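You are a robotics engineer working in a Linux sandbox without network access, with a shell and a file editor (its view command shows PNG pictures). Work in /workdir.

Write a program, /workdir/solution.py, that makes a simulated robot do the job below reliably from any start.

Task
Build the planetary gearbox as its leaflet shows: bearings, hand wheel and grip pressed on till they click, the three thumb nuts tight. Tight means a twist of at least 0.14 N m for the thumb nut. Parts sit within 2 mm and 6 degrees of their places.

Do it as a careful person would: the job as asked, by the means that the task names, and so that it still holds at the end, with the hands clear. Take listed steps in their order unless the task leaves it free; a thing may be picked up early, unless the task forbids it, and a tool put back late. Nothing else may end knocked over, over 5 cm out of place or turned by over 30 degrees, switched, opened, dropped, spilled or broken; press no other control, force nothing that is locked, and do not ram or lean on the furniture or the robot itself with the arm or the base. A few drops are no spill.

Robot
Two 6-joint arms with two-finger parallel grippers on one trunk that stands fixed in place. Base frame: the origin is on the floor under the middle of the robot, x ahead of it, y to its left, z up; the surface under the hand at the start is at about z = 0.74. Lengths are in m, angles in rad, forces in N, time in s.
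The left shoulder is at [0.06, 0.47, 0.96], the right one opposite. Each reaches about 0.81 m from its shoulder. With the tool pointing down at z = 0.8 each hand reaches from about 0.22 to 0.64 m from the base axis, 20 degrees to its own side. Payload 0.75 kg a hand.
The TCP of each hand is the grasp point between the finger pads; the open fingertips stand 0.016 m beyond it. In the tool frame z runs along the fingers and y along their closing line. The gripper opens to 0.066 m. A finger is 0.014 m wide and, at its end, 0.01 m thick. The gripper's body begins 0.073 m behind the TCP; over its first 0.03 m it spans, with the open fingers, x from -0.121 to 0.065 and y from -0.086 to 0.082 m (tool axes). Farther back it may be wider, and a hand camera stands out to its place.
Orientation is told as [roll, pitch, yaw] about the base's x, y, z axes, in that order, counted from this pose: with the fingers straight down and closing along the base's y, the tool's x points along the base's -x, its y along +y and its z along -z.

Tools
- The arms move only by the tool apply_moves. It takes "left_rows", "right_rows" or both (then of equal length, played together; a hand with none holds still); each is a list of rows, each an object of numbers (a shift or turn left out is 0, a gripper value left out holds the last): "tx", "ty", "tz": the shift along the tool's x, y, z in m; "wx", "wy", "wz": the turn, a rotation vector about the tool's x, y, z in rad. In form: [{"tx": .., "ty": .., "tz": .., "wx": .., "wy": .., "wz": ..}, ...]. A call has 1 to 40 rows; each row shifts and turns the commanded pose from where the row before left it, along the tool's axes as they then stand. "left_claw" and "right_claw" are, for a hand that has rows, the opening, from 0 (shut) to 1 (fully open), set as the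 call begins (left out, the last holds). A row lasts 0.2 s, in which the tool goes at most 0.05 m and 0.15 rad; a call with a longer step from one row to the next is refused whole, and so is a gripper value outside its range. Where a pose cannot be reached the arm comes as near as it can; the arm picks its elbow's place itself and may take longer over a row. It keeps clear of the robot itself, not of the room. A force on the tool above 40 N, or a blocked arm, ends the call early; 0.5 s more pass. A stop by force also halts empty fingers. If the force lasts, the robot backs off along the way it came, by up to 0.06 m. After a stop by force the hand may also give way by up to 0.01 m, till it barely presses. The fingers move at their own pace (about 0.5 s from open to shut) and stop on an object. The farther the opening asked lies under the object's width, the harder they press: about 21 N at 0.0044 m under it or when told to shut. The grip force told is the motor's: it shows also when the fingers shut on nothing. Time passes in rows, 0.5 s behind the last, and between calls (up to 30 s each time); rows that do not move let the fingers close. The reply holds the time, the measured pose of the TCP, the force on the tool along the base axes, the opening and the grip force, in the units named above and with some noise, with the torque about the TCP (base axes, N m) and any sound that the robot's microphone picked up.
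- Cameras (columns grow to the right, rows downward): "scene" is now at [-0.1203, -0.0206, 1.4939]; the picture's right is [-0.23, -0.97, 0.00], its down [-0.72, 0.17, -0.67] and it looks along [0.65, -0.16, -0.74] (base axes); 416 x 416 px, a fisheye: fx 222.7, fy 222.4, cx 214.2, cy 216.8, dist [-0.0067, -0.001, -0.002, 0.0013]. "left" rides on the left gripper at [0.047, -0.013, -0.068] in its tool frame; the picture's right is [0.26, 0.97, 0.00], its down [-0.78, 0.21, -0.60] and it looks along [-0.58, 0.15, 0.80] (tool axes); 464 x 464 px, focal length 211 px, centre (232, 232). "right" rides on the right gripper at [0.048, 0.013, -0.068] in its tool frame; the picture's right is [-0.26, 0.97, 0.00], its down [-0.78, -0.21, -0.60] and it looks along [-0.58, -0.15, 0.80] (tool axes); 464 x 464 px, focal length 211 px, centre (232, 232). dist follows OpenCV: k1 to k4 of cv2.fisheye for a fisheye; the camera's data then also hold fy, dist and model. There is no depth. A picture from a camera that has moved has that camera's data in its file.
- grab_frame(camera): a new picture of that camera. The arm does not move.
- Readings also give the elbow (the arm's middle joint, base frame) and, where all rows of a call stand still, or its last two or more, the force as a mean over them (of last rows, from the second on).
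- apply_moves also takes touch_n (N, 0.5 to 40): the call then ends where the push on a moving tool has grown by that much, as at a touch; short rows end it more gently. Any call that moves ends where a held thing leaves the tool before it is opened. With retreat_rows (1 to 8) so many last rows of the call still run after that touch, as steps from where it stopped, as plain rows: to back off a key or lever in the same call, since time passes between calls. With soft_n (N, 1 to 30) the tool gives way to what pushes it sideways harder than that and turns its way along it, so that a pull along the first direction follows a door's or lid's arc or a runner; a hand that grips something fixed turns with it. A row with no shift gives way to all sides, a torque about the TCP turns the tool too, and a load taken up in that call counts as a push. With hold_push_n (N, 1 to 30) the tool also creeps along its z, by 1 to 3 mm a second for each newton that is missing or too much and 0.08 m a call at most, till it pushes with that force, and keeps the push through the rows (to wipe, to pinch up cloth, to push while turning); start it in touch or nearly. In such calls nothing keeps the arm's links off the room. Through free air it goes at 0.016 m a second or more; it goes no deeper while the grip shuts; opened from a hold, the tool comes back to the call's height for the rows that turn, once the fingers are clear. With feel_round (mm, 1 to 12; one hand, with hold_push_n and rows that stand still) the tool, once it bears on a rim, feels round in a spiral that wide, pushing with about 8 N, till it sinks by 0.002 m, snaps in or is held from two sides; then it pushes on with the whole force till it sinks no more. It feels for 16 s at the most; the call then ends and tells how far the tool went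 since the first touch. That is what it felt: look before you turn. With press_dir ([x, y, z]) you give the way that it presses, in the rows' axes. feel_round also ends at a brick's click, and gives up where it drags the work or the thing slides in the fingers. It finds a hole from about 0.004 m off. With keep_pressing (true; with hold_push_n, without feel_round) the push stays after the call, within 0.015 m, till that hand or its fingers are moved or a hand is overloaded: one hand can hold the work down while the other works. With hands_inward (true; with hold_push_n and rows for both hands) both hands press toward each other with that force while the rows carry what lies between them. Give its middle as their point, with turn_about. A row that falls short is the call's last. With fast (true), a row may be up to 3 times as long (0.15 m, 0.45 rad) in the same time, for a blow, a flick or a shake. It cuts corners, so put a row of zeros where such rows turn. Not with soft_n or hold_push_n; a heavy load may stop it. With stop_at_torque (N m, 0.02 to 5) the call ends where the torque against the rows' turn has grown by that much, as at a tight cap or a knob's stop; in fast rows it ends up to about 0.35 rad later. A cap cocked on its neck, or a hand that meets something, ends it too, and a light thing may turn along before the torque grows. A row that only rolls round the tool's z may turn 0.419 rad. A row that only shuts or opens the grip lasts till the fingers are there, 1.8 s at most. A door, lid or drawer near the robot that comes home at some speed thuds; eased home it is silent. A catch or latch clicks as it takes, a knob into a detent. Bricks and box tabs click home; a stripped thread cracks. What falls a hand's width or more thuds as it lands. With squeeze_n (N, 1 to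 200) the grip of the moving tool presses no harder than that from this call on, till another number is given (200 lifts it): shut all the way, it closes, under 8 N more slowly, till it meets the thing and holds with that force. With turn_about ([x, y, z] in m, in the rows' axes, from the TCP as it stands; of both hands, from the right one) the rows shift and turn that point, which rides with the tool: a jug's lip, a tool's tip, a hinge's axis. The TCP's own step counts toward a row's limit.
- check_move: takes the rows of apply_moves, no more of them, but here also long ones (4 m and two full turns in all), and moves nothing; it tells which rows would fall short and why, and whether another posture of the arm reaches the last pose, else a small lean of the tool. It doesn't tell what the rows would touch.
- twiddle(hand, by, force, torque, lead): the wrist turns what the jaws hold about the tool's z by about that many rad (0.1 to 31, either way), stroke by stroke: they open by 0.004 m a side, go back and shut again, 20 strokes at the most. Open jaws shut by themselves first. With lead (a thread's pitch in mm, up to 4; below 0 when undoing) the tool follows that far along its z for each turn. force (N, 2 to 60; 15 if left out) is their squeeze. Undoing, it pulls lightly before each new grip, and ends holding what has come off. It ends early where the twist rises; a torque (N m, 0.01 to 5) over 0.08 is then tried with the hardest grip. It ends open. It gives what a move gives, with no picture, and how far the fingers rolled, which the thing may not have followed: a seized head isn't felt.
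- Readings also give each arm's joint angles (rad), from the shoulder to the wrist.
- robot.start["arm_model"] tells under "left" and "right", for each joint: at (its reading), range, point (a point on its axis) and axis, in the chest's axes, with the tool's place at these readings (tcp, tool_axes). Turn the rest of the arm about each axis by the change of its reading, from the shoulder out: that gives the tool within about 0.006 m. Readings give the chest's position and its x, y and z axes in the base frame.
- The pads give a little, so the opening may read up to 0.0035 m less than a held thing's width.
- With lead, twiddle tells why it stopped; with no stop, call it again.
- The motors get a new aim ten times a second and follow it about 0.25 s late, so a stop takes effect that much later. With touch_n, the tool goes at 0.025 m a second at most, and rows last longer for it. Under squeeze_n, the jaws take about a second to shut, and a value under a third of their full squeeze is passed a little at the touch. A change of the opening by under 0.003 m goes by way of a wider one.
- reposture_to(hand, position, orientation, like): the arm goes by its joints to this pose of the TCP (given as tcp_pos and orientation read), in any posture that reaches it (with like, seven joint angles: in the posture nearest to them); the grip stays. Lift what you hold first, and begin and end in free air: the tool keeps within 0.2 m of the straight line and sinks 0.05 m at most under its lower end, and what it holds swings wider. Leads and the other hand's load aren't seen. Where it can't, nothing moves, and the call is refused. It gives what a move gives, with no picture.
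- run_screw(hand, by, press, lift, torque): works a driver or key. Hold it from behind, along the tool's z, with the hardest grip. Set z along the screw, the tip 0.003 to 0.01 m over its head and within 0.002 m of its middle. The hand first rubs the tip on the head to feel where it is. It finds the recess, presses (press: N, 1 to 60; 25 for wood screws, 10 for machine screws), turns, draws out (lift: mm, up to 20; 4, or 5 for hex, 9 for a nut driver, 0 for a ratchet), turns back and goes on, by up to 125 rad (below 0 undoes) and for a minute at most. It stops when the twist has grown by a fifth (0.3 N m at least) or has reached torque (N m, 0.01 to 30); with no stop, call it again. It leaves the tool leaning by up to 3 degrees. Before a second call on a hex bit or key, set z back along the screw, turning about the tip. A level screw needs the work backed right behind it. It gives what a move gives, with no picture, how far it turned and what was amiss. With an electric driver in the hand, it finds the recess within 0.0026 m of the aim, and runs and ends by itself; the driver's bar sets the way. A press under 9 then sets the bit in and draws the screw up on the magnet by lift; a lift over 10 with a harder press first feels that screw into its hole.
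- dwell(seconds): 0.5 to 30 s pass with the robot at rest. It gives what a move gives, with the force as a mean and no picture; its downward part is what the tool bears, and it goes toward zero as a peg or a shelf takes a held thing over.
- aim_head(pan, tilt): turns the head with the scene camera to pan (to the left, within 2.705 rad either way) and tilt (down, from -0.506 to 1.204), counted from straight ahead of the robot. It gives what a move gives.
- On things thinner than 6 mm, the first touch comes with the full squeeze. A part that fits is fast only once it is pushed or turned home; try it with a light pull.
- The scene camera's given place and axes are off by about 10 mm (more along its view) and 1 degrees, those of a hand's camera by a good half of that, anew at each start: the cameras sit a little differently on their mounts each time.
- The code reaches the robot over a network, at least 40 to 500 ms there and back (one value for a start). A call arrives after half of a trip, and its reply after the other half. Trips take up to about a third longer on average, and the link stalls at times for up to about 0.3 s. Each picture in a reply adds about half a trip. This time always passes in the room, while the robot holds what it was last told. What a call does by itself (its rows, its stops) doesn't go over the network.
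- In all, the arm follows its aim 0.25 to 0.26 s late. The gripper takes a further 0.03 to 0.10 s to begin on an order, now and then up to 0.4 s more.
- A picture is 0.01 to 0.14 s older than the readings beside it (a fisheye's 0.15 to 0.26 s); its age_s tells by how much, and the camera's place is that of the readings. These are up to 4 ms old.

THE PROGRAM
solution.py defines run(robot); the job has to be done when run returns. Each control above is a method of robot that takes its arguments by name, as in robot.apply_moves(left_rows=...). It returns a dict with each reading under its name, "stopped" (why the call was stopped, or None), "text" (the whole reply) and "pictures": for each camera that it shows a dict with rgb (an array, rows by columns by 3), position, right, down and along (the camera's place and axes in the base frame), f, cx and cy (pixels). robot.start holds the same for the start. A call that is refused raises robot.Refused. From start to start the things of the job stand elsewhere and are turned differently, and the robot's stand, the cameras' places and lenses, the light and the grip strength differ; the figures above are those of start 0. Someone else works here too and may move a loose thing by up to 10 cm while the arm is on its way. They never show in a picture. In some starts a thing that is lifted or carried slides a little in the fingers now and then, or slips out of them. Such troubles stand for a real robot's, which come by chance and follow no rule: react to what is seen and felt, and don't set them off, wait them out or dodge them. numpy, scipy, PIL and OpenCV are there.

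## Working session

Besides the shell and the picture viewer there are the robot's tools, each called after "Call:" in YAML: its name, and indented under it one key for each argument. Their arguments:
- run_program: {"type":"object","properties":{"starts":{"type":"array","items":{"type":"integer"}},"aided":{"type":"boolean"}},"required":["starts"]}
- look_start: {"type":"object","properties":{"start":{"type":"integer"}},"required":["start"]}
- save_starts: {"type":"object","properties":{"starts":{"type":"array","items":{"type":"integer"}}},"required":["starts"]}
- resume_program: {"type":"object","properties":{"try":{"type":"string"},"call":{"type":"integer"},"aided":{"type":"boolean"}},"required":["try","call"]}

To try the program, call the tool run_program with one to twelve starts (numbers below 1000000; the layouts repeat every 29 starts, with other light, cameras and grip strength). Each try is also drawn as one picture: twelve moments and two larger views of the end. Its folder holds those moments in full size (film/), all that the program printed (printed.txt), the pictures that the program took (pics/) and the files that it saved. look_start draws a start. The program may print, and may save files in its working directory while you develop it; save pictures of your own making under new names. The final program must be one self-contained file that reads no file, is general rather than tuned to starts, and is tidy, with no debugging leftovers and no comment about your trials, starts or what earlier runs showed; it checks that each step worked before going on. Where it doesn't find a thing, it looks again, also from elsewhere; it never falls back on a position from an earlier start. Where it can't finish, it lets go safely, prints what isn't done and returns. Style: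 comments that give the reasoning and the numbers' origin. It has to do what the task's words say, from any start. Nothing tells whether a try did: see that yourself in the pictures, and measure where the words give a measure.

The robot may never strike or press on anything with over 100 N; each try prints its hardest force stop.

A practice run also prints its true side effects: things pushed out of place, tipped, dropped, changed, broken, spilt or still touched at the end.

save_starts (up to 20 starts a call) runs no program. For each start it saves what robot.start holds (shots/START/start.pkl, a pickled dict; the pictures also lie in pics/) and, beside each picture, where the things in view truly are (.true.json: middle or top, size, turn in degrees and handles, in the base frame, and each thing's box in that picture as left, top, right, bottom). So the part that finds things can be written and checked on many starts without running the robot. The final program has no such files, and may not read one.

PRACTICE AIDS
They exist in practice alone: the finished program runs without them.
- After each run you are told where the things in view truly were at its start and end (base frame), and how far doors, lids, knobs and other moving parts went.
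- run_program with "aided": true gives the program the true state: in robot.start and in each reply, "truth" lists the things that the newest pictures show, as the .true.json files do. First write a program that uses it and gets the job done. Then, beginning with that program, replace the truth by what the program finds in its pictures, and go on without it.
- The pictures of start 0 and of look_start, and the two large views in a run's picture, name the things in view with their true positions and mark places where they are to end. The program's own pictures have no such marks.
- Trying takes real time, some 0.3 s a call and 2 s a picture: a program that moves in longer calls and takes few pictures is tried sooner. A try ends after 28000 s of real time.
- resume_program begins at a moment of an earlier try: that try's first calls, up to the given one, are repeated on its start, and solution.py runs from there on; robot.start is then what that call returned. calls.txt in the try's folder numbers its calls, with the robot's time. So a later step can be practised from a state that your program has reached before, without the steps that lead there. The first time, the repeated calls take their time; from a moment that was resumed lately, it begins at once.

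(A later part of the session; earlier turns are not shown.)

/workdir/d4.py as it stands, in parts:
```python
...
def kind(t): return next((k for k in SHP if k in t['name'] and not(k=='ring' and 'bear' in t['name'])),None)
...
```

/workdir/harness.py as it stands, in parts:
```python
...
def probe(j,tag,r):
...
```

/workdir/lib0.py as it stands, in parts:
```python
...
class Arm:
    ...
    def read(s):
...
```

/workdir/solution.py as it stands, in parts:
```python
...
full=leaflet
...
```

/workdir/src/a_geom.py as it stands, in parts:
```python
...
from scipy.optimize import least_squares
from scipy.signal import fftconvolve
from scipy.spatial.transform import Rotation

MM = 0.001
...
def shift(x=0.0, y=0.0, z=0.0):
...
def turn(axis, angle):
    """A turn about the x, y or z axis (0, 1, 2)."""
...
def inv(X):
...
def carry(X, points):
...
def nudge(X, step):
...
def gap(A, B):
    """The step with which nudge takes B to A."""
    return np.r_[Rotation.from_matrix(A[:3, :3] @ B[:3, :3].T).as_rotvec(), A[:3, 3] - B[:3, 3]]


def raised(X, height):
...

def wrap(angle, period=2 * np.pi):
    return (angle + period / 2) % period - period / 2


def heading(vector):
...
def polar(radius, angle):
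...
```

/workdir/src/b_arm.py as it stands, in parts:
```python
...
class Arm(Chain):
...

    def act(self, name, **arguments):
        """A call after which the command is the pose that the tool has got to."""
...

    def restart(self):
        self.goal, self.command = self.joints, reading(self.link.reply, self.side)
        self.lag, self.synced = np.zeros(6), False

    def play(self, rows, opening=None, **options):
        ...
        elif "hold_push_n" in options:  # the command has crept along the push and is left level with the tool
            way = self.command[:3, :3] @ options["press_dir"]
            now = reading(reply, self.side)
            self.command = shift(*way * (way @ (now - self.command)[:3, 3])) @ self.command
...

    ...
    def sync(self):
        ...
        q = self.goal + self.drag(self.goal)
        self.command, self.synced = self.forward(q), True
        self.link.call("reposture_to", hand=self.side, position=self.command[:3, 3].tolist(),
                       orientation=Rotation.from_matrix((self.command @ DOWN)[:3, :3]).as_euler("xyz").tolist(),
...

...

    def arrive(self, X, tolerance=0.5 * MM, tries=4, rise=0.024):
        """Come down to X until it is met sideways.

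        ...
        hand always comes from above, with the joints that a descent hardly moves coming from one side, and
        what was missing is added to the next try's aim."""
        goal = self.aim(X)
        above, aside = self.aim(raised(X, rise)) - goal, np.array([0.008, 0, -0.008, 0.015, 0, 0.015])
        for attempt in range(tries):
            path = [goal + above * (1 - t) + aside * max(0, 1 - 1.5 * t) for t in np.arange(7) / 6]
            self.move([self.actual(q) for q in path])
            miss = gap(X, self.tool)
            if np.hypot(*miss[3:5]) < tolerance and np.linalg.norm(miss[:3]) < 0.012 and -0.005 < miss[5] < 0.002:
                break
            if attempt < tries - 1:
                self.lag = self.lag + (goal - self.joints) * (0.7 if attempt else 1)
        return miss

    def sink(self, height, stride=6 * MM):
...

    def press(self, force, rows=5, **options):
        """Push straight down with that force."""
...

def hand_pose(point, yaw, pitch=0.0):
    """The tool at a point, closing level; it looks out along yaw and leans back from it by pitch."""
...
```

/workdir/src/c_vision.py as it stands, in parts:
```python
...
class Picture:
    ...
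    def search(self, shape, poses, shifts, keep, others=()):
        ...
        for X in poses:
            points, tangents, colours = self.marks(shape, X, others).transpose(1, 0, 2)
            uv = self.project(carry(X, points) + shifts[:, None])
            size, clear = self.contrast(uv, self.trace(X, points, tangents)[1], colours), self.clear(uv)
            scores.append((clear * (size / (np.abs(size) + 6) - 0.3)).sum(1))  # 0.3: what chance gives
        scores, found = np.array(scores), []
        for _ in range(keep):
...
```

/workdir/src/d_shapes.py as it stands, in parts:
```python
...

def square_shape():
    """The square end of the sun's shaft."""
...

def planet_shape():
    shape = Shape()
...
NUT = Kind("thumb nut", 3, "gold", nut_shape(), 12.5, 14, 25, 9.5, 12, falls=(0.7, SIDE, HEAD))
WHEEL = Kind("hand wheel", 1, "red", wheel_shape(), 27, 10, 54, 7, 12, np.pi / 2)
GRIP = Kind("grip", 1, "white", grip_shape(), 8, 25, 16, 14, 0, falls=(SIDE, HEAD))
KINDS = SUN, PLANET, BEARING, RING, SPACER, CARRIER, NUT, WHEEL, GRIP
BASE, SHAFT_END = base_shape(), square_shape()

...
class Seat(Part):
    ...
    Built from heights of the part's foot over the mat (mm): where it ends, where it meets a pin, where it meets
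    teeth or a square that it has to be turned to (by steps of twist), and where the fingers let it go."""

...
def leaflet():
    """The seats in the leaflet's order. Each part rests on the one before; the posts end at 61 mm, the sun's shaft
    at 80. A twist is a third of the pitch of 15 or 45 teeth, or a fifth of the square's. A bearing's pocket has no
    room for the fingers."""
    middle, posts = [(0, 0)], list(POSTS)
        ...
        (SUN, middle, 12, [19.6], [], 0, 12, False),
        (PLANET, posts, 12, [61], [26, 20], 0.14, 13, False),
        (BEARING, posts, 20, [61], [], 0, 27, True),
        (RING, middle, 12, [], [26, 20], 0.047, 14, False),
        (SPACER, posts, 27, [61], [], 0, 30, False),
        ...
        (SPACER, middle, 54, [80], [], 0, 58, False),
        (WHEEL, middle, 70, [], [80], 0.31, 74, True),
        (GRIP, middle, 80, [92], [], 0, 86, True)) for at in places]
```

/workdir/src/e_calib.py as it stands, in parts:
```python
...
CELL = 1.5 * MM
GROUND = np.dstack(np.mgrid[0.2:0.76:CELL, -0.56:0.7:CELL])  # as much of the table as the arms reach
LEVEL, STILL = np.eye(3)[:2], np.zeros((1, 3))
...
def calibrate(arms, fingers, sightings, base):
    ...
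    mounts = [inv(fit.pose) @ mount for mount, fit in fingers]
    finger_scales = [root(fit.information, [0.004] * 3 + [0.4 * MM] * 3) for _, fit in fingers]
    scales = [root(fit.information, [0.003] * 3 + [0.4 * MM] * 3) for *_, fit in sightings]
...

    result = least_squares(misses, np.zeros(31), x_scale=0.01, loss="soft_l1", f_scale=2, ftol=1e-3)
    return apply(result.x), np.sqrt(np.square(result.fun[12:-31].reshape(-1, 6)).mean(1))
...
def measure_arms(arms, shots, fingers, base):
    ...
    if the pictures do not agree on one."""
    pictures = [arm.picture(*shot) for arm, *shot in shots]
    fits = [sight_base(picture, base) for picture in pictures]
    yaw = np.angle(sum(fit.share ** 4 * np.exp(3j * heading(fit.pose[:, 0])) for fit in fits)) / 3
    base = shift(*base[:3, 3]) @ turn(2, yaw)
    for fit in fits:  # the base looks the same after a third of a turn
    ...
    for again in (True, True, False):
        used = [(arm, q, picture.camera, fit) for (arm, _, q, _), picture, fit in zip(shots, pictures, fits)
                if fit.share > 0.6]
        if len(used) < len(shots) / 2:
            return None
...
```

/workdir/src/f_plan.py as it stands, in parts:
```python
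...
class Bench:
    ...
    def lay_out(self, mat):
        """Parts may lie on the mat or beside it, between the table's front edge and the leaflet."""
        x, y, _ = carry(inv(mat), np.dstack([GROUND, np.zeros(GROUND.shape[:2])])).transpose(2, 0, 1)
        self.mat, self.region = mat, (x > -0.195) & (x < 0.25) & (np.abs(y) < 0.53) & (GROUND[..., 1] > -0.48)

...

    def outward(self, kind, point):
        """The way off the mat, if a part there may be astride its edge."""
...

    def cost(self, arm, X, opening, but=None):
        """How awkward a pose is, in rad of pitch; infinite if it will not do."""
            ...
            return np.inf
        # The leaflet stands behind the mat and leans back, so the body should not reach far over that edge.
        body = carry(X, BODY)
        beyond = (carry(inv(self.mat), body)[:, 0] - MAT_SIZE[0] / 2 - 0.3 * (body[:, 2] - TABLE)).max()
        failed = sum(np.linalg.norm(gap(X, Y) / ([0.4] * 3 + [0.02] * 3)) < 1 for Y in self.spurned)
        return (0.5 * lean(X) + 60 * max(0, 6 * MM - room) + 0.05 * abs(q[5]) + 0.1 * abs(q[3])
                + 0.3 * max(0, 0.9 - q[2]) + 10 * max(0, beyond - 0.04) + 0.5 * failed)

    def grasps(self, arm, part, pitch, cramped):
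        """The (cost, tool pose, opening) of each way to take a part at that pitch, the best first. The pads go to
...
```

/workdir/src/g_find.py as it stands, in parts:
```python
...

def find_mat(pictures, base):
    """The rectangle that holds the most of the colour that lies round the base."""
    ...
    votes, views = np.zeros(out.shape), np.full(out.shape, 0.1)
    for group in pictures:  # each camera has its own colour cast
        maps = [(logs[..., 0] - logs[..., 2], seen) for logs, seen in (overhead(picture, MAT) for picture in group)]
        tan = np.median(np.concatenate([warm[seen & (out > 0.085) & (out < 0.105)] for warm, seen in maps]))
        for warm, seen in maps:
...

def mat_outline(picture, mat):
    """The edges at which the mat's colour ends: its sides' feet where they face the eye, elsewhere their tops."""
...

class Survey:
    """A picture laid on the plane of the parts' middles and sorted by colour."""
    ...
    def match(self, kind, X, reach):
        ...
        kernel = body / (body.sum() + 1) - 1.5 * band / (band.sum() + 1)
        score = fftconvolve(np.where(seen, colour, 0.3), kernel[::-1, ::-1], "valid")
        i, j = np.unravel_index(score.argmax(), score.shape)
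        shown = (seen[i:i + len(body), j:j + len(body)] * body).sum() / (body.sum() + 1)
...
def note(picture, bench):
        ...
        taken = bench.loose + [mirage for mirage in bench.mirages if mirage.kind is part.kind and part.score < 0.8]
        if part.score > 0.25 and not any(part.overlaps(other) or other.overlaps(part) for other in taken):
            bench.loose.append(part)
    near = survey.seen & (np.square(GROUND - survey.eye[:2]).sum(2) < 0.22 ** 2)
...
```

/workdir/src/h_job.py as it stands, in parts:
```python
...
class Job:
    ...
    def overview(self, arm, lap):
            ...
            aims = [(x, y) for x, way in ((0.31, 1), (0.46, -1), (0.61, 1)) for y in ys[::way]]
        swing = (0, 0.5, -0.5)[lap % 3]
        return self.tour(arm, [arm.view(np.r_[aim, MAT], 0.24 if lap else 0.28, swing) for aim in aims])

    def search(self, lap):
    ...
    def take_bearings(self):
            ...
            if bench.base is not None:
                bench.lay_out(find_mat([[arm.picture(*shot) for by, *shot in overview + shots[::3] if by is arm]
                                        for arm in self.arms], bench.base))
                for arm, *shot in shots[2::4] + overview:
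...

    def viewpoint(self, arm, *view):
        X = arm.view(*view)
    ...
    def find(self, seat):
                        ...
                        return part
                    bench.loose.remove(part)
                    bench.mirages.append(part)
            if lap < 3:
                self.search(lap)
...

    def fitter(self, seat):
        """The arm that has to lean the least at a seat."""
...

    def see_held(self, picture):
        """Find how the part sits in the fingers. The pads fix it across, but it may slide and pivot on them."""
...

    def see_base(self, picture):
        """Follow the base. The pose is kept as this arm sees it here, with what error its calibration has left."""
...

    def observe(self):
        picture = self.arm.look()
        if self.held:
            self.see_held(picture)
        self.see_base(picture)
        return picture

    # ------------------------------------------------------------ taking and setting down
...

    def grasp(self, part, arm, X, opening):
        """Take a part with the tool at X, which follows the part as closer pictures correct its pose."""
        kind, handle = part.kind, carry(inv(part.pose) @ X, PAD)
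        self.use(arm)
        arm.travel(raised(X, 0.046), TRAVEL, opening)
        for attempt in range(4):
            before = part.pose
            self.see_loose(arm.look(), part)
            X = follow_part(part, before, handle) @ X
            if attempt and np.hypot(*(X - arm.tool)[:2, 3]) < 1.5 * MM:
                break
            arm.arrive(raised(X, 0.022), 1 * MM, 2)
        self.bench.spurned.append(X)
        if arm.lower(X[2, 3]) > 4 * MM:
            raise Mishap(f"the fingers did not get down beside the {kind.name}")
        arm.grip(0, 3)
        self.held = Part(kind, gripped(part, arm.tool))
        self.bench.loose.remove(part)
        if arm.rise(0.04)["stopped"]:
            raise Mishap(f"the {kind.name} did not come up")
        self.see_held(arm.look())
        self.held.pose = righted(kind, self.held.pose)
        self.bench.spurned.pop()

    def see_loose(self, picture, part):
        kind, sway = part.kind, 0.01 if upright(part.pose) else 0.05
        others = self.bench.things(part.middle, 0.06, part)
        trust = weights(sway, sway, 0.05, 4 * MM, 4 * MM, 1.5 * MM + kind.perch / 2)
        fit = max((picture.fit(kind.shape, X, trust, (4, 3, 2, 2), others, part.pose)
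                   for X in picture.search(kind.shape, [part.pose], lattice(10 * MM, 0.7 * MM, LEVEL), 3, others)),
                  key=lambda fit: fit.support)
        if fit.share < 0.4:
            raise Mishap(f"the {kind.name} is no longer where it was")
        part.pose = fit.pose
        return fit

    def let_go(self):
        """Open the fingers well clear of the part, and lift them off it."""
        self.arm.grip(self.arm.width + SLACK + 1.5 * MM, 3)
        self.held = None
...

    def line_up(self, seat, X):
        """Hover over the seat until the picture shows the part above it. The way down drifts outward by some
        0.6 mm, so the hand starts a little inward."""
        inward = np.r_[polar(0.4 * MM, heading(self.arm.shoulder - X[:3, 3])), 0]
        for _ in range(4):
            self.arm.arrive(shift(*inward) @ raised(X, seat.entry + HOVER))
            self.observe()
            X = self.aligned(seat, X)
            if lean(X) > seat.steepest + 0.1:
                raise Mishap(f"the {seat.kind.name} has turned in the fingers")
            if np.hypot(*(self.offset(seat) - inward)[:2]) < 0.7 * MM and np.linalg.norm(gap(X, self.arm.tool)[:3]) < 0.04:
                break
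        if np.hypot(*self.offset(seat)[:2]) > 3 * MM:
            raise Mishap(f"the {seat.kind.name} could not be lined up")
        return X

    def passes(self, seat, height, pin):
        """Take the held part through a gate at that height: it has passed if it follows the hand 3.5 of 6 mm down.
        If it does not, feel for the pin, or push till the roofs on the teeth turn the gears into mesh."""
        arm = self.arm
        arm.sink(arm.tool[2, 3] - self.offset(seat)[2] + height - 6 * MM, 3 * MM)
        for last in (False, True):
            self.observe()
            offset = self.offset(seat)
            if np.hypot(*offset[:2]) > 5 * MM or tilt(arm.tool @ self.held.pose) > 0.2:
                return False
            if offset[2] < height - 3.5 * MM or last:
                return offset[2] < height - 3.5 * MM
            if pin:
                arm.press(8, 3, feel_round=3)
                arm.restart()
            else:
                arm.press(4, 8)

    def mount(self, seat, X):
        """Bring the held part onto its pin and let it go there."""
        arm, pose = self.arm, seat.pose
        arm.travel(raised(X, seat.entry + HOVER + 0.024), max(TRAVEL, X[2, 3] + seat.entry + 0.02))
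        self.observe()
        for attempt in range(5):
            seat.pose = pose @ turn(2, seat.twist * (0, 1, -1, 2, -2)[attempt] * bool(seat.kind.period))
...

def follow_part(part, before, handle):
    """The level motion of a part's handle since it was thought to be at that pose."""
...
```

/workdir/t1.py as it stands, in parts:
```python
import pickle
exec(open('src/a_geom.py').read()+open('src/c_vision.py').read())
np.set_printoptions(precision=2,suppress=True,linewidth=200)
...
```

```bash
cd /workdir
python3 - <<'E'
import re
def sub(f,a,b,n=1):
    s=open(f).read(); assert s.count(a)>=1,(f,a); open(f,'w').write(s.replace(a,b) if n==0 else s.replace(a,b,n))
A,B,C,D,E,F,G=['src/'+x for x in('a_geom.py','b_arm.py','c_vision.py','d_shapes.py','e_calib.py','f_plan.py','g_find.py')]
sub(A,'from scipy.signal import fftconvolve\n','')
sub(A,'''    return np.r_[Rotation.from_matrix(A[:3, :3] @ B[:3, :3].T).as_rotvec(), A[:3, 3] - B[:3, 3]]
''','''    R = A[:3, :3] @ B[:3, :3].T
    axis = (R - R.T)[[2, 0, 1], [1, 2, 0]] / 2
    angle = np.arctan2(np.linalg.norm(axis), (np.trace(R) - 1) / 2)
    return np.concatenate([axis / np.sinc(min(angle, 3.14) / np.pi), A[:3, 3] - B[:3, 3]])
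''')
sub(A,'''def wrap(''','''def slid(X, eye, point, normal, height, share):
    """X moved along the eye's ray to a point, by a share of the way that brings the point into a plane."""
    ray = point - eye
    return shift(*ray * share * (height - point @ normal) / (ray @ normal)) @ X


def wrap(''')
# arm
sub(B,'''        self.lag, self.synced = np.zeros(6), False
''','''        self.lag, self.landings = np.zeros(6), 0
''')
sub(B,'''        self.command, self.synced = self.forward(q), True
''','''        self.command, self.landings = self.forward(q), 0
''')
sub(B,'''        what was missing is added to the next try's aim."""''','''        the mean of what was missing is added to the next try's aim."""''')
sub(B,'''        for attempt in range(tries):
            path =''','''        for _ in range(tries):
            path =''')
sub(B,'''            if np.hypot(*miss[3:5]) < tolerance and np.linalg.norm(miss[:3]) < 0.012 and -0.005 < miss[5] < 0.002:
                break
            if attempt < tries - 1:
                self.lag = self.lag + (goal - self.joints) * (0.7 if attempt else 1)
        return miss
''','''            if np.hypot(*miss[3:5]) < tolerance and np.linalg.norm(miss[:3]) < 0.015 and -0.007 < miss[5] < 0.004:
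                break
''')
sub(B,'''            self.move([self.actual(q) for q in path])
''','''            self.lag = self.lag + self.short / min(self.landings + 0.25, 3) * bool(self.landings)
            self.move([self.actual(q) for q in path])
            self.short, self.landings = goal - self.joints, self.landings + 1
''')
sub(B,'''        self.lag, self.landings = np.zeros(6), 0
''','''        self.lag, self.short, self.landings = np.zeros(6), np.zeros(6), 0
''')
sub(B,'tolerance=0.5 * MM, tries=4','tolerance=0.65 * MM, tries=4')
s=open(B).read(); i=s.index('    def press(self'); j=s.index('def hand_pose')
s=s[:i]+'''    def press(self, force, turns=(0.0,) * 5, about=None, **options):
        """Push straight down with that force, and meanwhile turn, row by row, about the vertical through a point."""
        start = self.tool
        way = (inv(self.forward(self.aim(start))) @ self.forward(self.aim(raised(start, -0.01))))[:3, 3] / 0.01
        if about is not None:
            options["turn_about"] = carry(inv(start), about).tolist()
        rows = [dict(zip(("wx", "wy", "wz"), map(float, -start[2, :3] * angle))) for angle in turns]
        return self.play(rows, hold_push_n=force, press_dir=(way / np.linalg.norm(way)).tolist(), **options)

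    def roll(self, angle, stride=0.4, **options):
        """Turn the wrist alone; like the turns of a press, clockwise from above."""
        n = int(abs(angle) / stride) + 1
        self.command, self.goal = self.command @ turn(2, angle), self.goal + np.eye(6)[5] * self.sense * angle
        return self.play([{"wz": float(angle / n)}] * n, **options)


'''+s[j:]; open(B,'w').write(s)
sub(B,'''            way = self.command[:3, :3] @ options["press_dir"]
''','''            way = reading(reply, self.side)[:3, :3] @ options["press_dir"]
''')
# vision
sub(C,'''            points, tangents, colours = self.marks(shape, X, others).transpose(1, 0, 2)
            uv =''','''            points, tangents, colours = self.marks(shape, X, others).transpose(1, 0, 2)
            if not len(points):
                scores.append(np.zeros(len(shifts)))
                continue
            uv =''')
# calibration
sub(E,'GROUND = np.dstack(np.mgrid[0.2:0.76:CELL, -0.56:0.7:CELL])  #','GROUND = np.dstack(np.mgrid[0.2:0.76:CELL, -0.52:0.68:CELL])  #')
sub(E,'[0.004] * 3 + [0.4 * MM] * 3) for _, fit in fingers]','[0.004] * 3 + [0.4 * MM, 0.04 * MM, 0.4 * MM]) for _, fit in fingers]')
sub(E,'ftol=1e-3)','ftol=1e-2)')
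sub(E,'''    pictures = [arm.picture(*shot) for arm, *shot in shots]
    fits = [sight_base(picture, base) for picture in pictures]
''','''    fits = [sight_base(arm.picture(*shot), base) for arm, *shot in shots]
''')
sub(E,'''        used = [(arm, q, picture.camera, fit) for (arm, _, q, _), picture, fit in zip(shots, pictures, fits)
                if fit.share > 0.6]
''','''        used = [(arm, q, arm.actual(q) @ arm.mount, fit) for (arm, _, q, _), fit in zip(shots, fits) if fit.share > 0.6]
''')
sub(E,'''            pictures = [arm.picture(*shot) for arm, *shot in shots]
            fits = [picture.fit(BASE, base, weights(0.015, 0.015, 0.015, 0.005, 0.005, 0.005), (5, 4, 3, 2, 2))
                    for picture in pictures]
''','''            trust = weights(0.015, 0.015, 0.015, 0.005, 0.005, 0.005)
            fits = [arm.picture(*shot).fit(BASE, base, trust, (5, 4, 3, 2, 2)) for arm, *shot in shots]
''')
# find
s=open(G).read(); i=s.index('def mat_outline'); j=s.index('class Survey'); open(G,'w').write(s[:i]+s[j:])
sub(G,'''        score = fftconvolve(np.where(seen, colour, 0.3), kernel[::-1, ::-1], "valid")
''','''        score = cv2.matchTemplate(np.where(seen, colour, 0.3).astype(np.float32), kernel.astype(np.float32), cv2.TM_CCORR)
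''')
sub(G,'''        maps = [(logs[..., 0] - logs[..., 2], seen)''','''        maps = [(logs[..., 0] - logs[..., 2], seen)''')
sub(G,'''        if part.score > 0.25 and not any(part.overlaps(other) or other.overlaps(part) for other in taken):
''','''        wanted = part.score > 0.25 and sum(other.kind is part.kind for other in bench.loose) < part.kind.count + 3
        if wanted and not any(part.overlaps(other) or other.overlaps(part) for other in taken):
''')
# plan
sub(F,'''        """Parts may lie on the mat or beside it, between the table's front edge and the leaflet."""''','''        """Parts may lie on the mat or beside it: between the table's edges, the wall and the leaflet."""''')
sub(F,'(x > -0.195) & (x < 0.25) & (np.abs(y) < 0.53) & (GROUND[..., 1] > -0.48)','(x > -0.2) & (x < 0.245) & (y > -0.58) & (y < 0.5)')
s=open(F).read(); i=s.index("        # The leaflet stands behind the mat and leans back"); j=s.index("    def grasps(")
s=s[:i]+'''        failed = sum(np.linalg.norm(gap(X, Y) / ([0.4] * 3 + [0.02] * 3)) < 1 for Y in self.spurned)
        return (0.5 * lean(X) + 60 * max(0, 6 * MM - room) + 0.05 * abs(q[5]) + 0.1 * abs(q[3])
                + 0.6 * max(0, 1 - q[2]) + 20 * max(0, self.trespass(X)) + 0.5 * failed)

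'''+s[j:]
s=s.replace('''    def cost(self, arm''','''    def trespass(self, X):
        """How far the gripper's body reaches toward what borders on the table. Counted from the mat's middle, a wall
        stands 0.6 m to the left, and the leaflet leans back from about 0.23 m behind; 0.03 m are kept from both."""
        x, y, z = carry(inv(self.mat) @ X, BODY).T
        return np.maximum(np.where(np.abs(y) < 0.36, x - 0.2 - 0.33 * z, -1), 3 * (y - 0.57)).max()

    def cost(self, arm''')
open(F,'w').write(s)
E
python3 prof.py 9 2>&1 | head -8 | cut -c1-100; grep -n "synced\|\.act(" src/*.py
```

```text
import 108 0.997300642
['surv', 'surv', 'surv', 'surv', 'cal', 'cal', 'cal', 'cal', 'cal', 'cal', 'cal', 'cal', 'surv', 'su
fingers 0.9 211
spot 0.9 211
measure 20.4 211
mat 1.8 211
note 11.3 211
30
src/h_job.py:397:            reply = arm.act("twiddle", hand=arm.side, by=(3, 12, 20, 20, 20)[k], force=15, lead=1.25, torque=0.06)
src/h_job.py:402:        reply = arm.act("twiddle", hand=arm.side, by=3, force=15, lead=1.25, torque=TIGHT)
```

```bash
cd /workdir; python3 - <<'E'
def sub(f,a,b):
    s=open(f).read(); assert s.count(a)==1,(f,a,s.count(a)); open(f,'w').write(s.replace(a,b))
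def between(f,a,b,new):
    s=open(f).read(); i=s.index(a); j=s.index(b,i); open(f,'w').write(s[:i]+new+s[j:])
H='src/h_job.py'; D='src/d_shapes.py'; B='src/b_arm.py'
between(B,'    def act(','    def restart(','')
between(D,'def square_shape','def planet_shape','')
sub(D,'BASE, SHAFT_END = base_shape(), square_shape()','BASE = base_shape()')
sub(D,'''A twist is a third of the pitch of 15 or 45 teeth, or a fifth of the square's. A bearing's pocket has no
    room for the fingers."""''','''A twist is a little over half the pitch of 15 teeth, of 45 teeth, or of a square's corners. A bearing's
    pocket has no room for the fingers."""''')
sub(D,'[26, 20], 0.14, 13','[26, 20], 0.25, 13'); sub(D,'[26, 20], 0.047, 14','[26, 20], 0.1, 14'); sub(D,'[80], 0.31, 74','[80], 0.85, 74')
sub(D,'teeth or a square that it has to be turned to (by steps of twist)','teeth or a square that it has to be turned to (by up to twist)')
sub(D,'"red", wheel_shape(), 27, 10, 54, 7, 12, np.pi / 2)','"red", wheel_shape(), 27, 10, 54, 7, 12)')
sub(H,'''        swing = (0, 0.5, -0.5)[lap % 3]
        return self.tour(arm, [arm.view(np.r_[aim, MAT], 0.24 if lap else 0.28, swing) for aim in aims])
''','''        views = [(np.r_[aim, MAT], 0.24 if lap else 0.28, (0, 0.5, -0.5)[lap % 3]) for aim in aims]
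        if self.bench.mat is None:  # with the wall's place unknown, the hand keeps square to it
            return self.tour(arm, [arm.view(point, distance) for point, distance, _ in views])
        return self.tour(arm, [self.viewpoint(arm, *view) for view in views])
''')
sub(H,'''find_mat([[arm.picture(*shot) for by, *shot in overview + shots[::3] if by is arm]
                                        for arm in self.arms], bench.base))''','''find_mat([[shot for shot in overview + shots[::3] if shot[0] is arm] for arm in self.arms],
                                       bench.base))''')
sub('src/g_find.py','def find_mat(pictures, base):','def find_mat(shots, base):')
sub('src/g_find.py','''    for group in pictures:  # each camera has its own colour cast
        maps = [(logs[..., 0] - logs[..., 2], seen) for logs, seen in (overhead(picture, MAT) for picture in group)]
''','''    for group in shots:  # each camera has its own colour cast
        maps = (overhead(arm.picture(*shot), MAT) for arm, *shot in group)
        maps = [(logs[..., 0] - logs[..., 2], seen) for logs, seen in maps]
''')
between(H,'    def viewpoint(','    def fitter(','''    def viewpoint(self, arm, point, distance, swing=0.0, pitch=0.0):
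        """A view of a point that keeps the hand clear, if need be with less swing and more pitch."""
        views = []
        for share, more in ((1, 0), (1, 0.2), (0, 0), (0, 0.2), (1, 0.4), (0, 0.4), (0, 0.6)):
            X = arm.view(point, distance, swing * share, pitch + more)
            while self.bench.room(X, FULL_OPENING) < 12 * MM:
                X = raised(X, 0.01)
            views.append((max(0, self.bench.trespass(X)) + (not arm.reaches(X, 0.2)), X))
            if views[-1][0] == 0:
                break
        return min(views, key=lambda view: view[0])[1]

    def find(self, seat):
        """A loose part for a seat, as a close picture has just shown it. A doubtful one has to wait till the table
        has been searched for a better."""
        bench, kind, fitter = self.bench, seat.kind, self.fitter(seat)
        for lap, enough in enumerate((1.3, 1.1, 0.95)):
            if lap:
                self.search(lap)
            for _ in range(6):
                parts = [part for part in bench.loose if part.kind is kind]
                if not parts:
                    break
                part = max(parts, key=lambda part: min(part.score, 0.8) - 0.05 * tilt(part.pose)
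                           - 0.15 * np.linalg.norm(part.middle - fitter.shoulder))
                arm = fitter if needed_pitch(fitter, part.middle) < 0.5 else min(
                    self.arms, key=lambda arm: np.linalg.norm(part.middle - arm.shoulder))
                self.use(arm)
                arm.travel(self.viewpoint(arm, part.middle, 0.17, (0, 0.4, -0.4)[lap]), TRAVEL, FULL_OPENING)
                picture, aim = arm.look(), part.middle
                note(picture, bench)
                near = [part for part in bench.loose if part.kind is kind and np.linalg.norm(part.middle - aim) < 0.03]
                for part in sorted(near, key=lambda part: np.linalg.norm(part.middle - aim)):
                    fit = locate(picture, part, bench)
                    if fit.share > 0.35 and fit.share + part.score > enough:
                        part.pose, part.score = bench.grounded(kind, fit.pose, picture), 1.0
                        return part
                    bench.discard(part)
        raise GiveUp(f"no {kind.name} was found")

''')
sub('src/f_plan.py','''    def outward(self''','''    def grounded(self, kind, X, picture):
        """A fitted pose, with its distance from the camera put right: a blurred outline that is a third of a pixel
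        off makes a small part seem 2 mm farther, while the arm knows the ground's height to about 1.5 mm."""
        middle = carry(X, UP * min(kind.height, 0.016) / 2)
        height = middle[2] + (self.settle(kind, X) - X)[2, 3]
        astride = self.outward(kind, middle) is not None and not upright(X)
        return slid(X, picture.camera[:3, 3], middle, UP, height, 0.6 * (kind.radius < 0.015) * (not astride))

    def discard(self, part):
        self.loose.remove(part)
        self.mirages.append(part)

    def outward(self''')
sub(H,'''            bench.loose.remove(part)
            bench.mirages.append(part)
            raise Mishap(f"no hand can get at this''','''            bench.discard(part)
            raise Mishap(f"no hand can get at this''')
between(H,'    def see_held(','    def see_base(','''    def see_held(self, picture, first=False):
        """Find how the part sits in the fingers. The pads fix it across, but it may slide and pivot on them. After
        the first sight, a poor one changes nothing, and one that agrees with it is averaged in."""
        arm, held, kind = self.arm, self.held, self.held.kind
        if not -5 * MM < arm.width - span(kind, held.pose) < 4 * MM:
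            raise Mishap(f"the fingers' opening does not fit the {kind.name}")
        pad, guess = arm.tool @ shift(*PAD), arm.tool @ held.pose
        trust = weights_in(pad, guess, 0.015, 0.04, 0.02 if kind is CARRIER else 0.1, 2 * MM, 0.4 * MM, 2 * MM)
        pivots = [pad @ turn(1, angle) @ inv(pad) @ guess for angle in np.arange(-4, 5) * 0.08]
        slides = picture.search(kind.shape, pivots, lattice(6 * MM, 1 * MM, pad[:3, ::2].T), 3)
        fit = max([picture.fit(kind.shape, guess, trust, (4, 3, 2, 2))]
                  + [picture.fit(kind.shape, X, trust, (3, 2, 2)) for X in slides],
                  key=lambda fit: fit.support * (1 - 0.2 * min(1, np.linalg.norm(gap(fit.pose, guess)[:3]) / 0.2)))
        if first and fit.share < 0.3:
            raise Mishap(f"the {kind.name} does not show between the fingers")
        if kind.radius < 0.015:  # the plane between the pads tells a small part's distance better than its size does
            across, middle = pad[:3, 1], Part(kind, fit.pose).middle
            fit.pose = slid(fit.pose, picture.camera[:3, 3], middle, across, across @ pad[:3, 3], 0.8)
        change = gap(fit.pose, guess)
        if first or fit.share > 0.7 * held.score:
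            agrees = not first and np.linalg.norm(change[:3]) < 0.05 and np.linalg.norm(change[3:]) < 1.5 * MM
            held.pose = inv(arm.tool) @ nudge(guess, change * (0.4 if agrees else 1))
            held.score = max(fit.share, held.score * (not first))
        return fit

''')
between(H,'    def grasp(','    def let_go(','''    def grasp(self, part, arm, X, opening):
        """Take a part with the tool at X, which follows the part as closer pictures correct its pose."""
        kind, handle, least = part.kind, carry(inv(part.pose) @ X, PAD), X[2, 3] - 2.5 * MM
        self.use(arm)
        arm.travel(raised(X, 0.046), TRAVEL, opening)
        part.score = 0.6  # should the grasp fail, another part is tried first
        for attempt in range(4):
            before = part.pose
            self.see_loose(arm.look(), part)
            X = follow_part(part, before, handle) @ X
            X[2, 3] = max(X[2, 3], least)
            if attempt and np.hypot(*(X - arm.tool)[:2, 3]) < 1.5 * MM:
                break
            arm.arrive(raised(X, 0.022), 1 * MM, 2)
        self.bench.spurned.append(X)
        if arm.lower(X[2, 3]) > 4 * MM:
            raise Mishap(f"the fingers did not get down beside the {kind.name}")
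        arm.grip(0, 3)
        self.held = Part(kind, gripped(part, arm.tool))
        if arm.rise(0.04)["stopped"]:
            raise Mishap(f"the {kind.name} did not come up")
        self.see_held(arm.look(), first=True)
        self.held.pose = righted(kind, self.held.pose)
        self.bench.loose.remove(part)
        self.bench.spurned.pop()

    def see_loose(self, picture, part):
        kind, sway = part.kind, 0.01 if upright(part.pose) else 0.05
        others = self.bench.things(part.middle, 0.06, part)
        trust = weights(sway, sway, 0.05, 4 * MM, 4 * MM, 1.5 * MM + kind.perch / 2)
        fit = max((picture.fit(kind.shape, X, trust, (4, 3, 2, 2), others, part.pose)
                   for X in picture.search(kind.shape, [part.pose], lattice(10 * MM, 0.7 * MM, LEVEL), 3, others)),
                  key=lambda fit: fit.support)
        if fit.share < 0.35:
            raise Mishap(f"the {kind.name} is no longer where it was")
        part.pose = self.bench.grounded(kind, fit.pose, picture)
        return fit

''')
between(H,'    def line_up(','def follow_part','''    def line_up(self, seat, X):
        """Hover over the seat until the picture shows the part above it. The way down drifts outward by some
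        0.6 mm, so the hand starts a little inward."""
        inward = np.r_[polar(0.4 * MM, heading(self.arm.shoulder - X[:3, 3])), 0]
        for tolerance in (0.8 * MM, 1 * MM, 1.3 * MM, 2.5 * MM):
            self.arm.arrive(shift(*inward) @ raised(X, seat.entry + HOVER))
            self.observe(seat)
            X = self.aligned(seat, X)
            if lean(X) > seat.steepest + 0.1:
                raise Mishap(f"the {seat.kind.name} has turned in the fingers")
            askew = np.linalg.norm(gap(X, self.arm.tool)[:3])
            if np.hypot(*(self.offset(seat) - inward)[:2]) < tolerance and askew < 0.035 + 5 * tolerance:
                return X
        raise Mishap(f"the {seat.kind.name} could not be lined up")

    def descend(self, seat, height, stride=6 * MM):
        """Command the held part down to that height over its seat."""
        self.arm.sink(self.arm.tool[2, 3] - self.offset(seat)[2] + height, stride)

    def bear(self, seat, height):
        """Command the held part 6 mm past that height, and once more if friction has kept it from getting there."""
        self.descend(seat, height - 6 * MM, 3 * MM)
        if self.offset(seat)[2] > height + 1.5 * MM:
            self.descend(seat, height - 4 * MM, 3 * MM)

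    def passes(self, seat, height, pin):
        """Take the held part through a gate at that height: it has passed if it follows the hand 3.5 mm down. If it
        does not, feel for the pin, or turn it to and fro till the teeth or the square's corners mesh."""
        arm = self.arm
        self.bear(seat, height)
        if self.offset(seat)[2] > height - 3.5 * MM and pin:
            arm.press(8, (0.0,) * 3, feel_round=3)
            arm.restart()
        elif self.offset(seat)[2] > height - 3.5 * MM:
            n = max(3, int(seat.twist / 0.1))
            arm.press(4, np.repeat([0, 1, -1, -1, 1, 0], n) * seat.twist / n, self.bench.place(seat)[:3, 3])
        self.observe()
        offset = self.offset(seat)
        return offset[2] < height - 3.5 * MM and np.hypot(*offset[:2]) < 6 * MM and tilt(arm.tool @ self.held.pose) < 0.25

    def mount(self, seat, X):
        """Bring the held part onto its pin and let it go there."""
        arm = self.arm
        arm.travel(raised(X, seat.entry + HOVER + 0.024), max(TRAVEL, X[2, 3] + seat.entry + 0.02))
        for attempt in range(5):
            self.observe(seat)
            X = self.line_up(seat, self.aligned(seat, X, 0.6 * seat.twist * bool(attempt) * (-1) ** attempt * attempt / 2))
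            if seat.kind is NUT:
                return self.start_nut(seat)
            if all(self.passes(seat, *gate) for gate in seat.gates):
                self.descend(seat, seat.release)
                if seat.kind in (WHEEL, GRIP):
                    arm.press(18)
                return self.let_go()
            arm.rise(seat.entry + 0.02 - self.offset(seat)[2])
            arm.sync()
        raise Mishap(f"the {seat.kind.name} would not go on")

    def start_nut(self, seat):
        """Set the held nut on its post's tip, and turn it onto the thread about the post's axis."""
        self.bear(seat, seat.entry)
        self.probe("set")
        self.arm.press(4, (0.0,) * 2 + (0.13,) * (15 if lean(self.arm.tool) < 0.05 else 6), self.bench.place(seat)[:3, 3])
        self.arm.restart()
        self.probe("started")
        self.let_go()

    def sight(self, picture, seat):
        """Fit a part that sits on a seat's pin. The height at which it belongs is given the benefit of a doubt."""
        bench, kind, X = self.bench, seat.kind, self.bench.place(seat)
        others = [(bench.gearbox, bench.base)] * (seat not in bench.fitted)
        others += [(self.held.kind.shape, self.arm.tool @ self.held.pose)] if self.held else []
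        poses = [X @ turn(2, spin) for spin in (np.arange(72) * np.pi / 36 if kind is WHEEL else [0])]
        heights = np.outer(np.arange(-2 * MM, seat.entry + 4 * MM, 0.5 * MM), UP)
        play = 1 * MM if kind in (RING, GRIP) else 0.5 * MM
        trust = weights(0.03, 0.03, 0.05, play, play, 3 * MM)
        starts = picture.search(kind.shape, poses, heights, 4, others) + picture.search(kind.shape, poses, STILL, 1, others)
        return max((picture.fit(kind.shape, Y, trust, (3, 2, 2), others) for Y in starts),
                   key=lambda fit: fit.support + 0.25 * abs(fit.support) * ((fit.pose - X)[2, 3] < 3 * MM))

    def inspect(self, seat):
        """The part that sits on a seat's pin, seen at 30 degrees from the vertical so that its height shows, and if
        need be from other sides; None if none shows."""
        point = carry(self.bench.place(seat), UP * seat.kind.height)
        self.use(self.arm if needed_pitch(self.arm, point) < 0.55 else self.fitter(seat))
        fits = []
        for swing in (0, 0.7, -0.7):
            self.arm.travel(self.viewpoint(self.arm, point, 0.14, swing, 0.35), TRAVEL - 0.03, FULL_OPENING)
            fit = self.sight(self.observe(), seat)
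            if np.hypot(*(fit.pose - self.bench.place(seat))[:2, 3]) < 3 * MM:
                fits.append((fit.share, inv(self.bench.base) @ fit.pose))
                if fit.share > 0.55:
                    break
        share, pose = max(fits, key=lambda fit: fit[0], default=(0, None))
        return Part(seat.kind, self.bench.base @ pose, share) if share > 0.35 else None

    def stance(self, part, point, pad, opening, steepest=0.5):
        """The arm and tool pose that bring a pad point to a point on the gearbox, clear of all else."""
        self.bench.loose.append(Part(part.kind, part.pose))
        ways = [(self.bench.cost(arm, raised(X, 6 * MM), opening) + 0.3 * (arm is not self.arm)
                 + 0.02 * np.linalg.norm(gap(X, arm.tool)[:3]) + 3 * pitch * (part.kind is NUT), arm, X)
                for arm in self.arms for least in [needed_pitch(arm, point)]
                for pitch in np.arange(0, min(steepest, least + 0.12), 0.05) for yaw in YAWS[::2]
                for X in [hand_pose(point, yaw, pitch) @ shift(*-pad(pitch))]]
        self.bench.loose.pop()
        cost, arm, X = min(ways, key=lambda way: way[0])
        if cost == np.inf:
            raise Mishap(f"no hand can get at the {part.kind.name}")
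        return arm, X

    def approach(self, seat, arm, X, height, opening):
        """Hover that high over a tool pose on the gearbox; returns the pose as the base then shows."""
        self.use(arm)
        arm.travel(raised(X, height + 0.022 + max(0.0, MAT + 0.075 - X[2, 3])), MAT + 0.115, opening)
        before = self.bench.place(seat)
        self.observe()
        X = shift(*(self.bench.place(seat) - before)[:3, 3]) @ X
        arm.arrive(raised(X, height), 0.8 * MM, 3, 0.02)
        return X

    def tamp(self, seat, part, force):
        """Press a part home with the fingertips, which straddle its pin. Returns how high over its seat it then is,
        as they feel it."""
        kind = part.kind
        top = carry(part.pose, UP * kind.height)
        if kind is RING:  # on the side that stands highest
            top = max(carry(part.pose, np.c_[polar(0.063, YAWS), np.full(36, kind.height)]), key=lambda point: point[2])
        arm, X = self.stance(part, top, lambda pitch: np.array([4 + 8 * pitch, 0, 16]) * MM, kind.straddle)
        wide = kind.straddle + 10 * MM * (kind.straddle > 0)
        X = self.approach(seat, arm, X, 8 * MM, wide)
        arm.grip(kind.straddle, 2)
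        arm.sink(X[2, 3] + 2 * MM)
        arm.press(force, (0.0,) * 10)
        felt = (arm.tool - X)[2, 3] + top[2] - kind.height - self.bench.place(seat)[2, 3]
        arm.grip(wide, 1)
        arm.rise(0.05)
        arm.sync()
        return felt

    def tighten(self, seat, part):
        return True

    def finish(self, seat, clicks):
        """See to it that a part on its pin is home: low enough, and clicked if it should. False if it is not on.
        Where the pictures leave a doubt, the height is felt."""
        felt = np.inf
        for force in (10, 16, 22, None):
            part, place = self.inspect(seat), self.bench.place(seat)
            if seat.kind is NUT:
                return part is not None and self.tighten(seat, part)
            seen = part is not None and (part.pose - place)[2, 3] < 3 * MM and tilt(part.pose) < 0.09
            if part is None and felt < -4 * MM:
                return False
            if part is not None and seat.kind is WHEEL:
                seat.pose = level(inv(self.bench.base) @ part.pose, seat.pose[2, 3])
            if (seen or abs(felt) < 2 * MM) and (self.link.clicks > clicks or not seat.click or not force):
                return True
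            if force:
                felt = self.tamp(seat, part or Part(seat.kind, place), force if seat.click else force / 2)
        raise Mishap(f"the {seat.kind.name} does not go home")

    def recover(self, seat):
        """Get the hand free and empty."""
        arm = self.arm
        arm.restart()
        if self.held and arm.width > 0.5 * min(self.held.kind.width, self.held.kind.height):
            arm.rise(0.05)
            arm.sync()
            try:
                return self.set_down(seat)
            except Mishap as mishap:
                print(mishap)
        self.let_go()
        arm.sync()

    def build(self, seat):
        clicks, placed = self.link.clicks, False
        if seat.kind is GRIP:
            seat.pose = shift(*carry(self.bench.fitted[-1].pose, np.r_[CRANK, 10] * MM))
        for _ in range(8):
            try:
                if not placed:
                    self.mount(seat, self.fetch(seat))
                    placed = True
                if self.finish(seat, clicks):
                    return self.bench.add(seat)
                placed = False
            except Mishap as mishap:
                print(mishap)
                self.recover(seat)
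        raise GiveUp(f"the {seat.kind.name} could not be fitted")


''')
sub(H,'''    def observe(self):
        picture = self.arm.look()
        if self.held:
            self.see_held(picture)
        self.see_base(picture)
        return picture
''','''    def observe(self, seat=None):
        """Bring the held part and the base up to date; also the grip's seat, since the wheel is free to turn."""
        picture = self.arm.look()
        if self.held:
            self.see_held(picture)
        self.see_base(picture)
        if seat and seat.kind is GRIP:
            fit = self.sight(picture, self.bench.fitted[-1])
            if fit.share > 0.45:
                seat.pose = shift(*carry(inv(self.bench.base) @ fit.pose, np.r_[CRANK, 10] * MM))
        return picture
''')
E
grep -n "def aligned" -A10 src/h_job.py
```

```text
280:    def aligned(self, seat, X, twist=0.0):
281-        """The tool pose near X at which the held part is in its seat. A tilt under 2 degrees is within both the
282-        picture's error and the play on a post, and is left alone."""
283-        have, want = X @ self.held.pose, self.bench.place(seat)
284-        slant = np.cross(have[:3, 2], UP)
285-        spin = wrap(heading(want[:, 0]) - heading(have[:, 0]), seat.kind.period) if seat.kind.period else twist
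286-        turned = nudge(have, np.r_[slant * (np.linalg.norm(slant) > 0.035) + UP * spin, want[:3, 3] - have[:3, 3]])
287-        return turned @ inv(self.held.pose)
288-
289-    def offset(self, seat):
290-        """Where the held part is, counted from its seat."""
```

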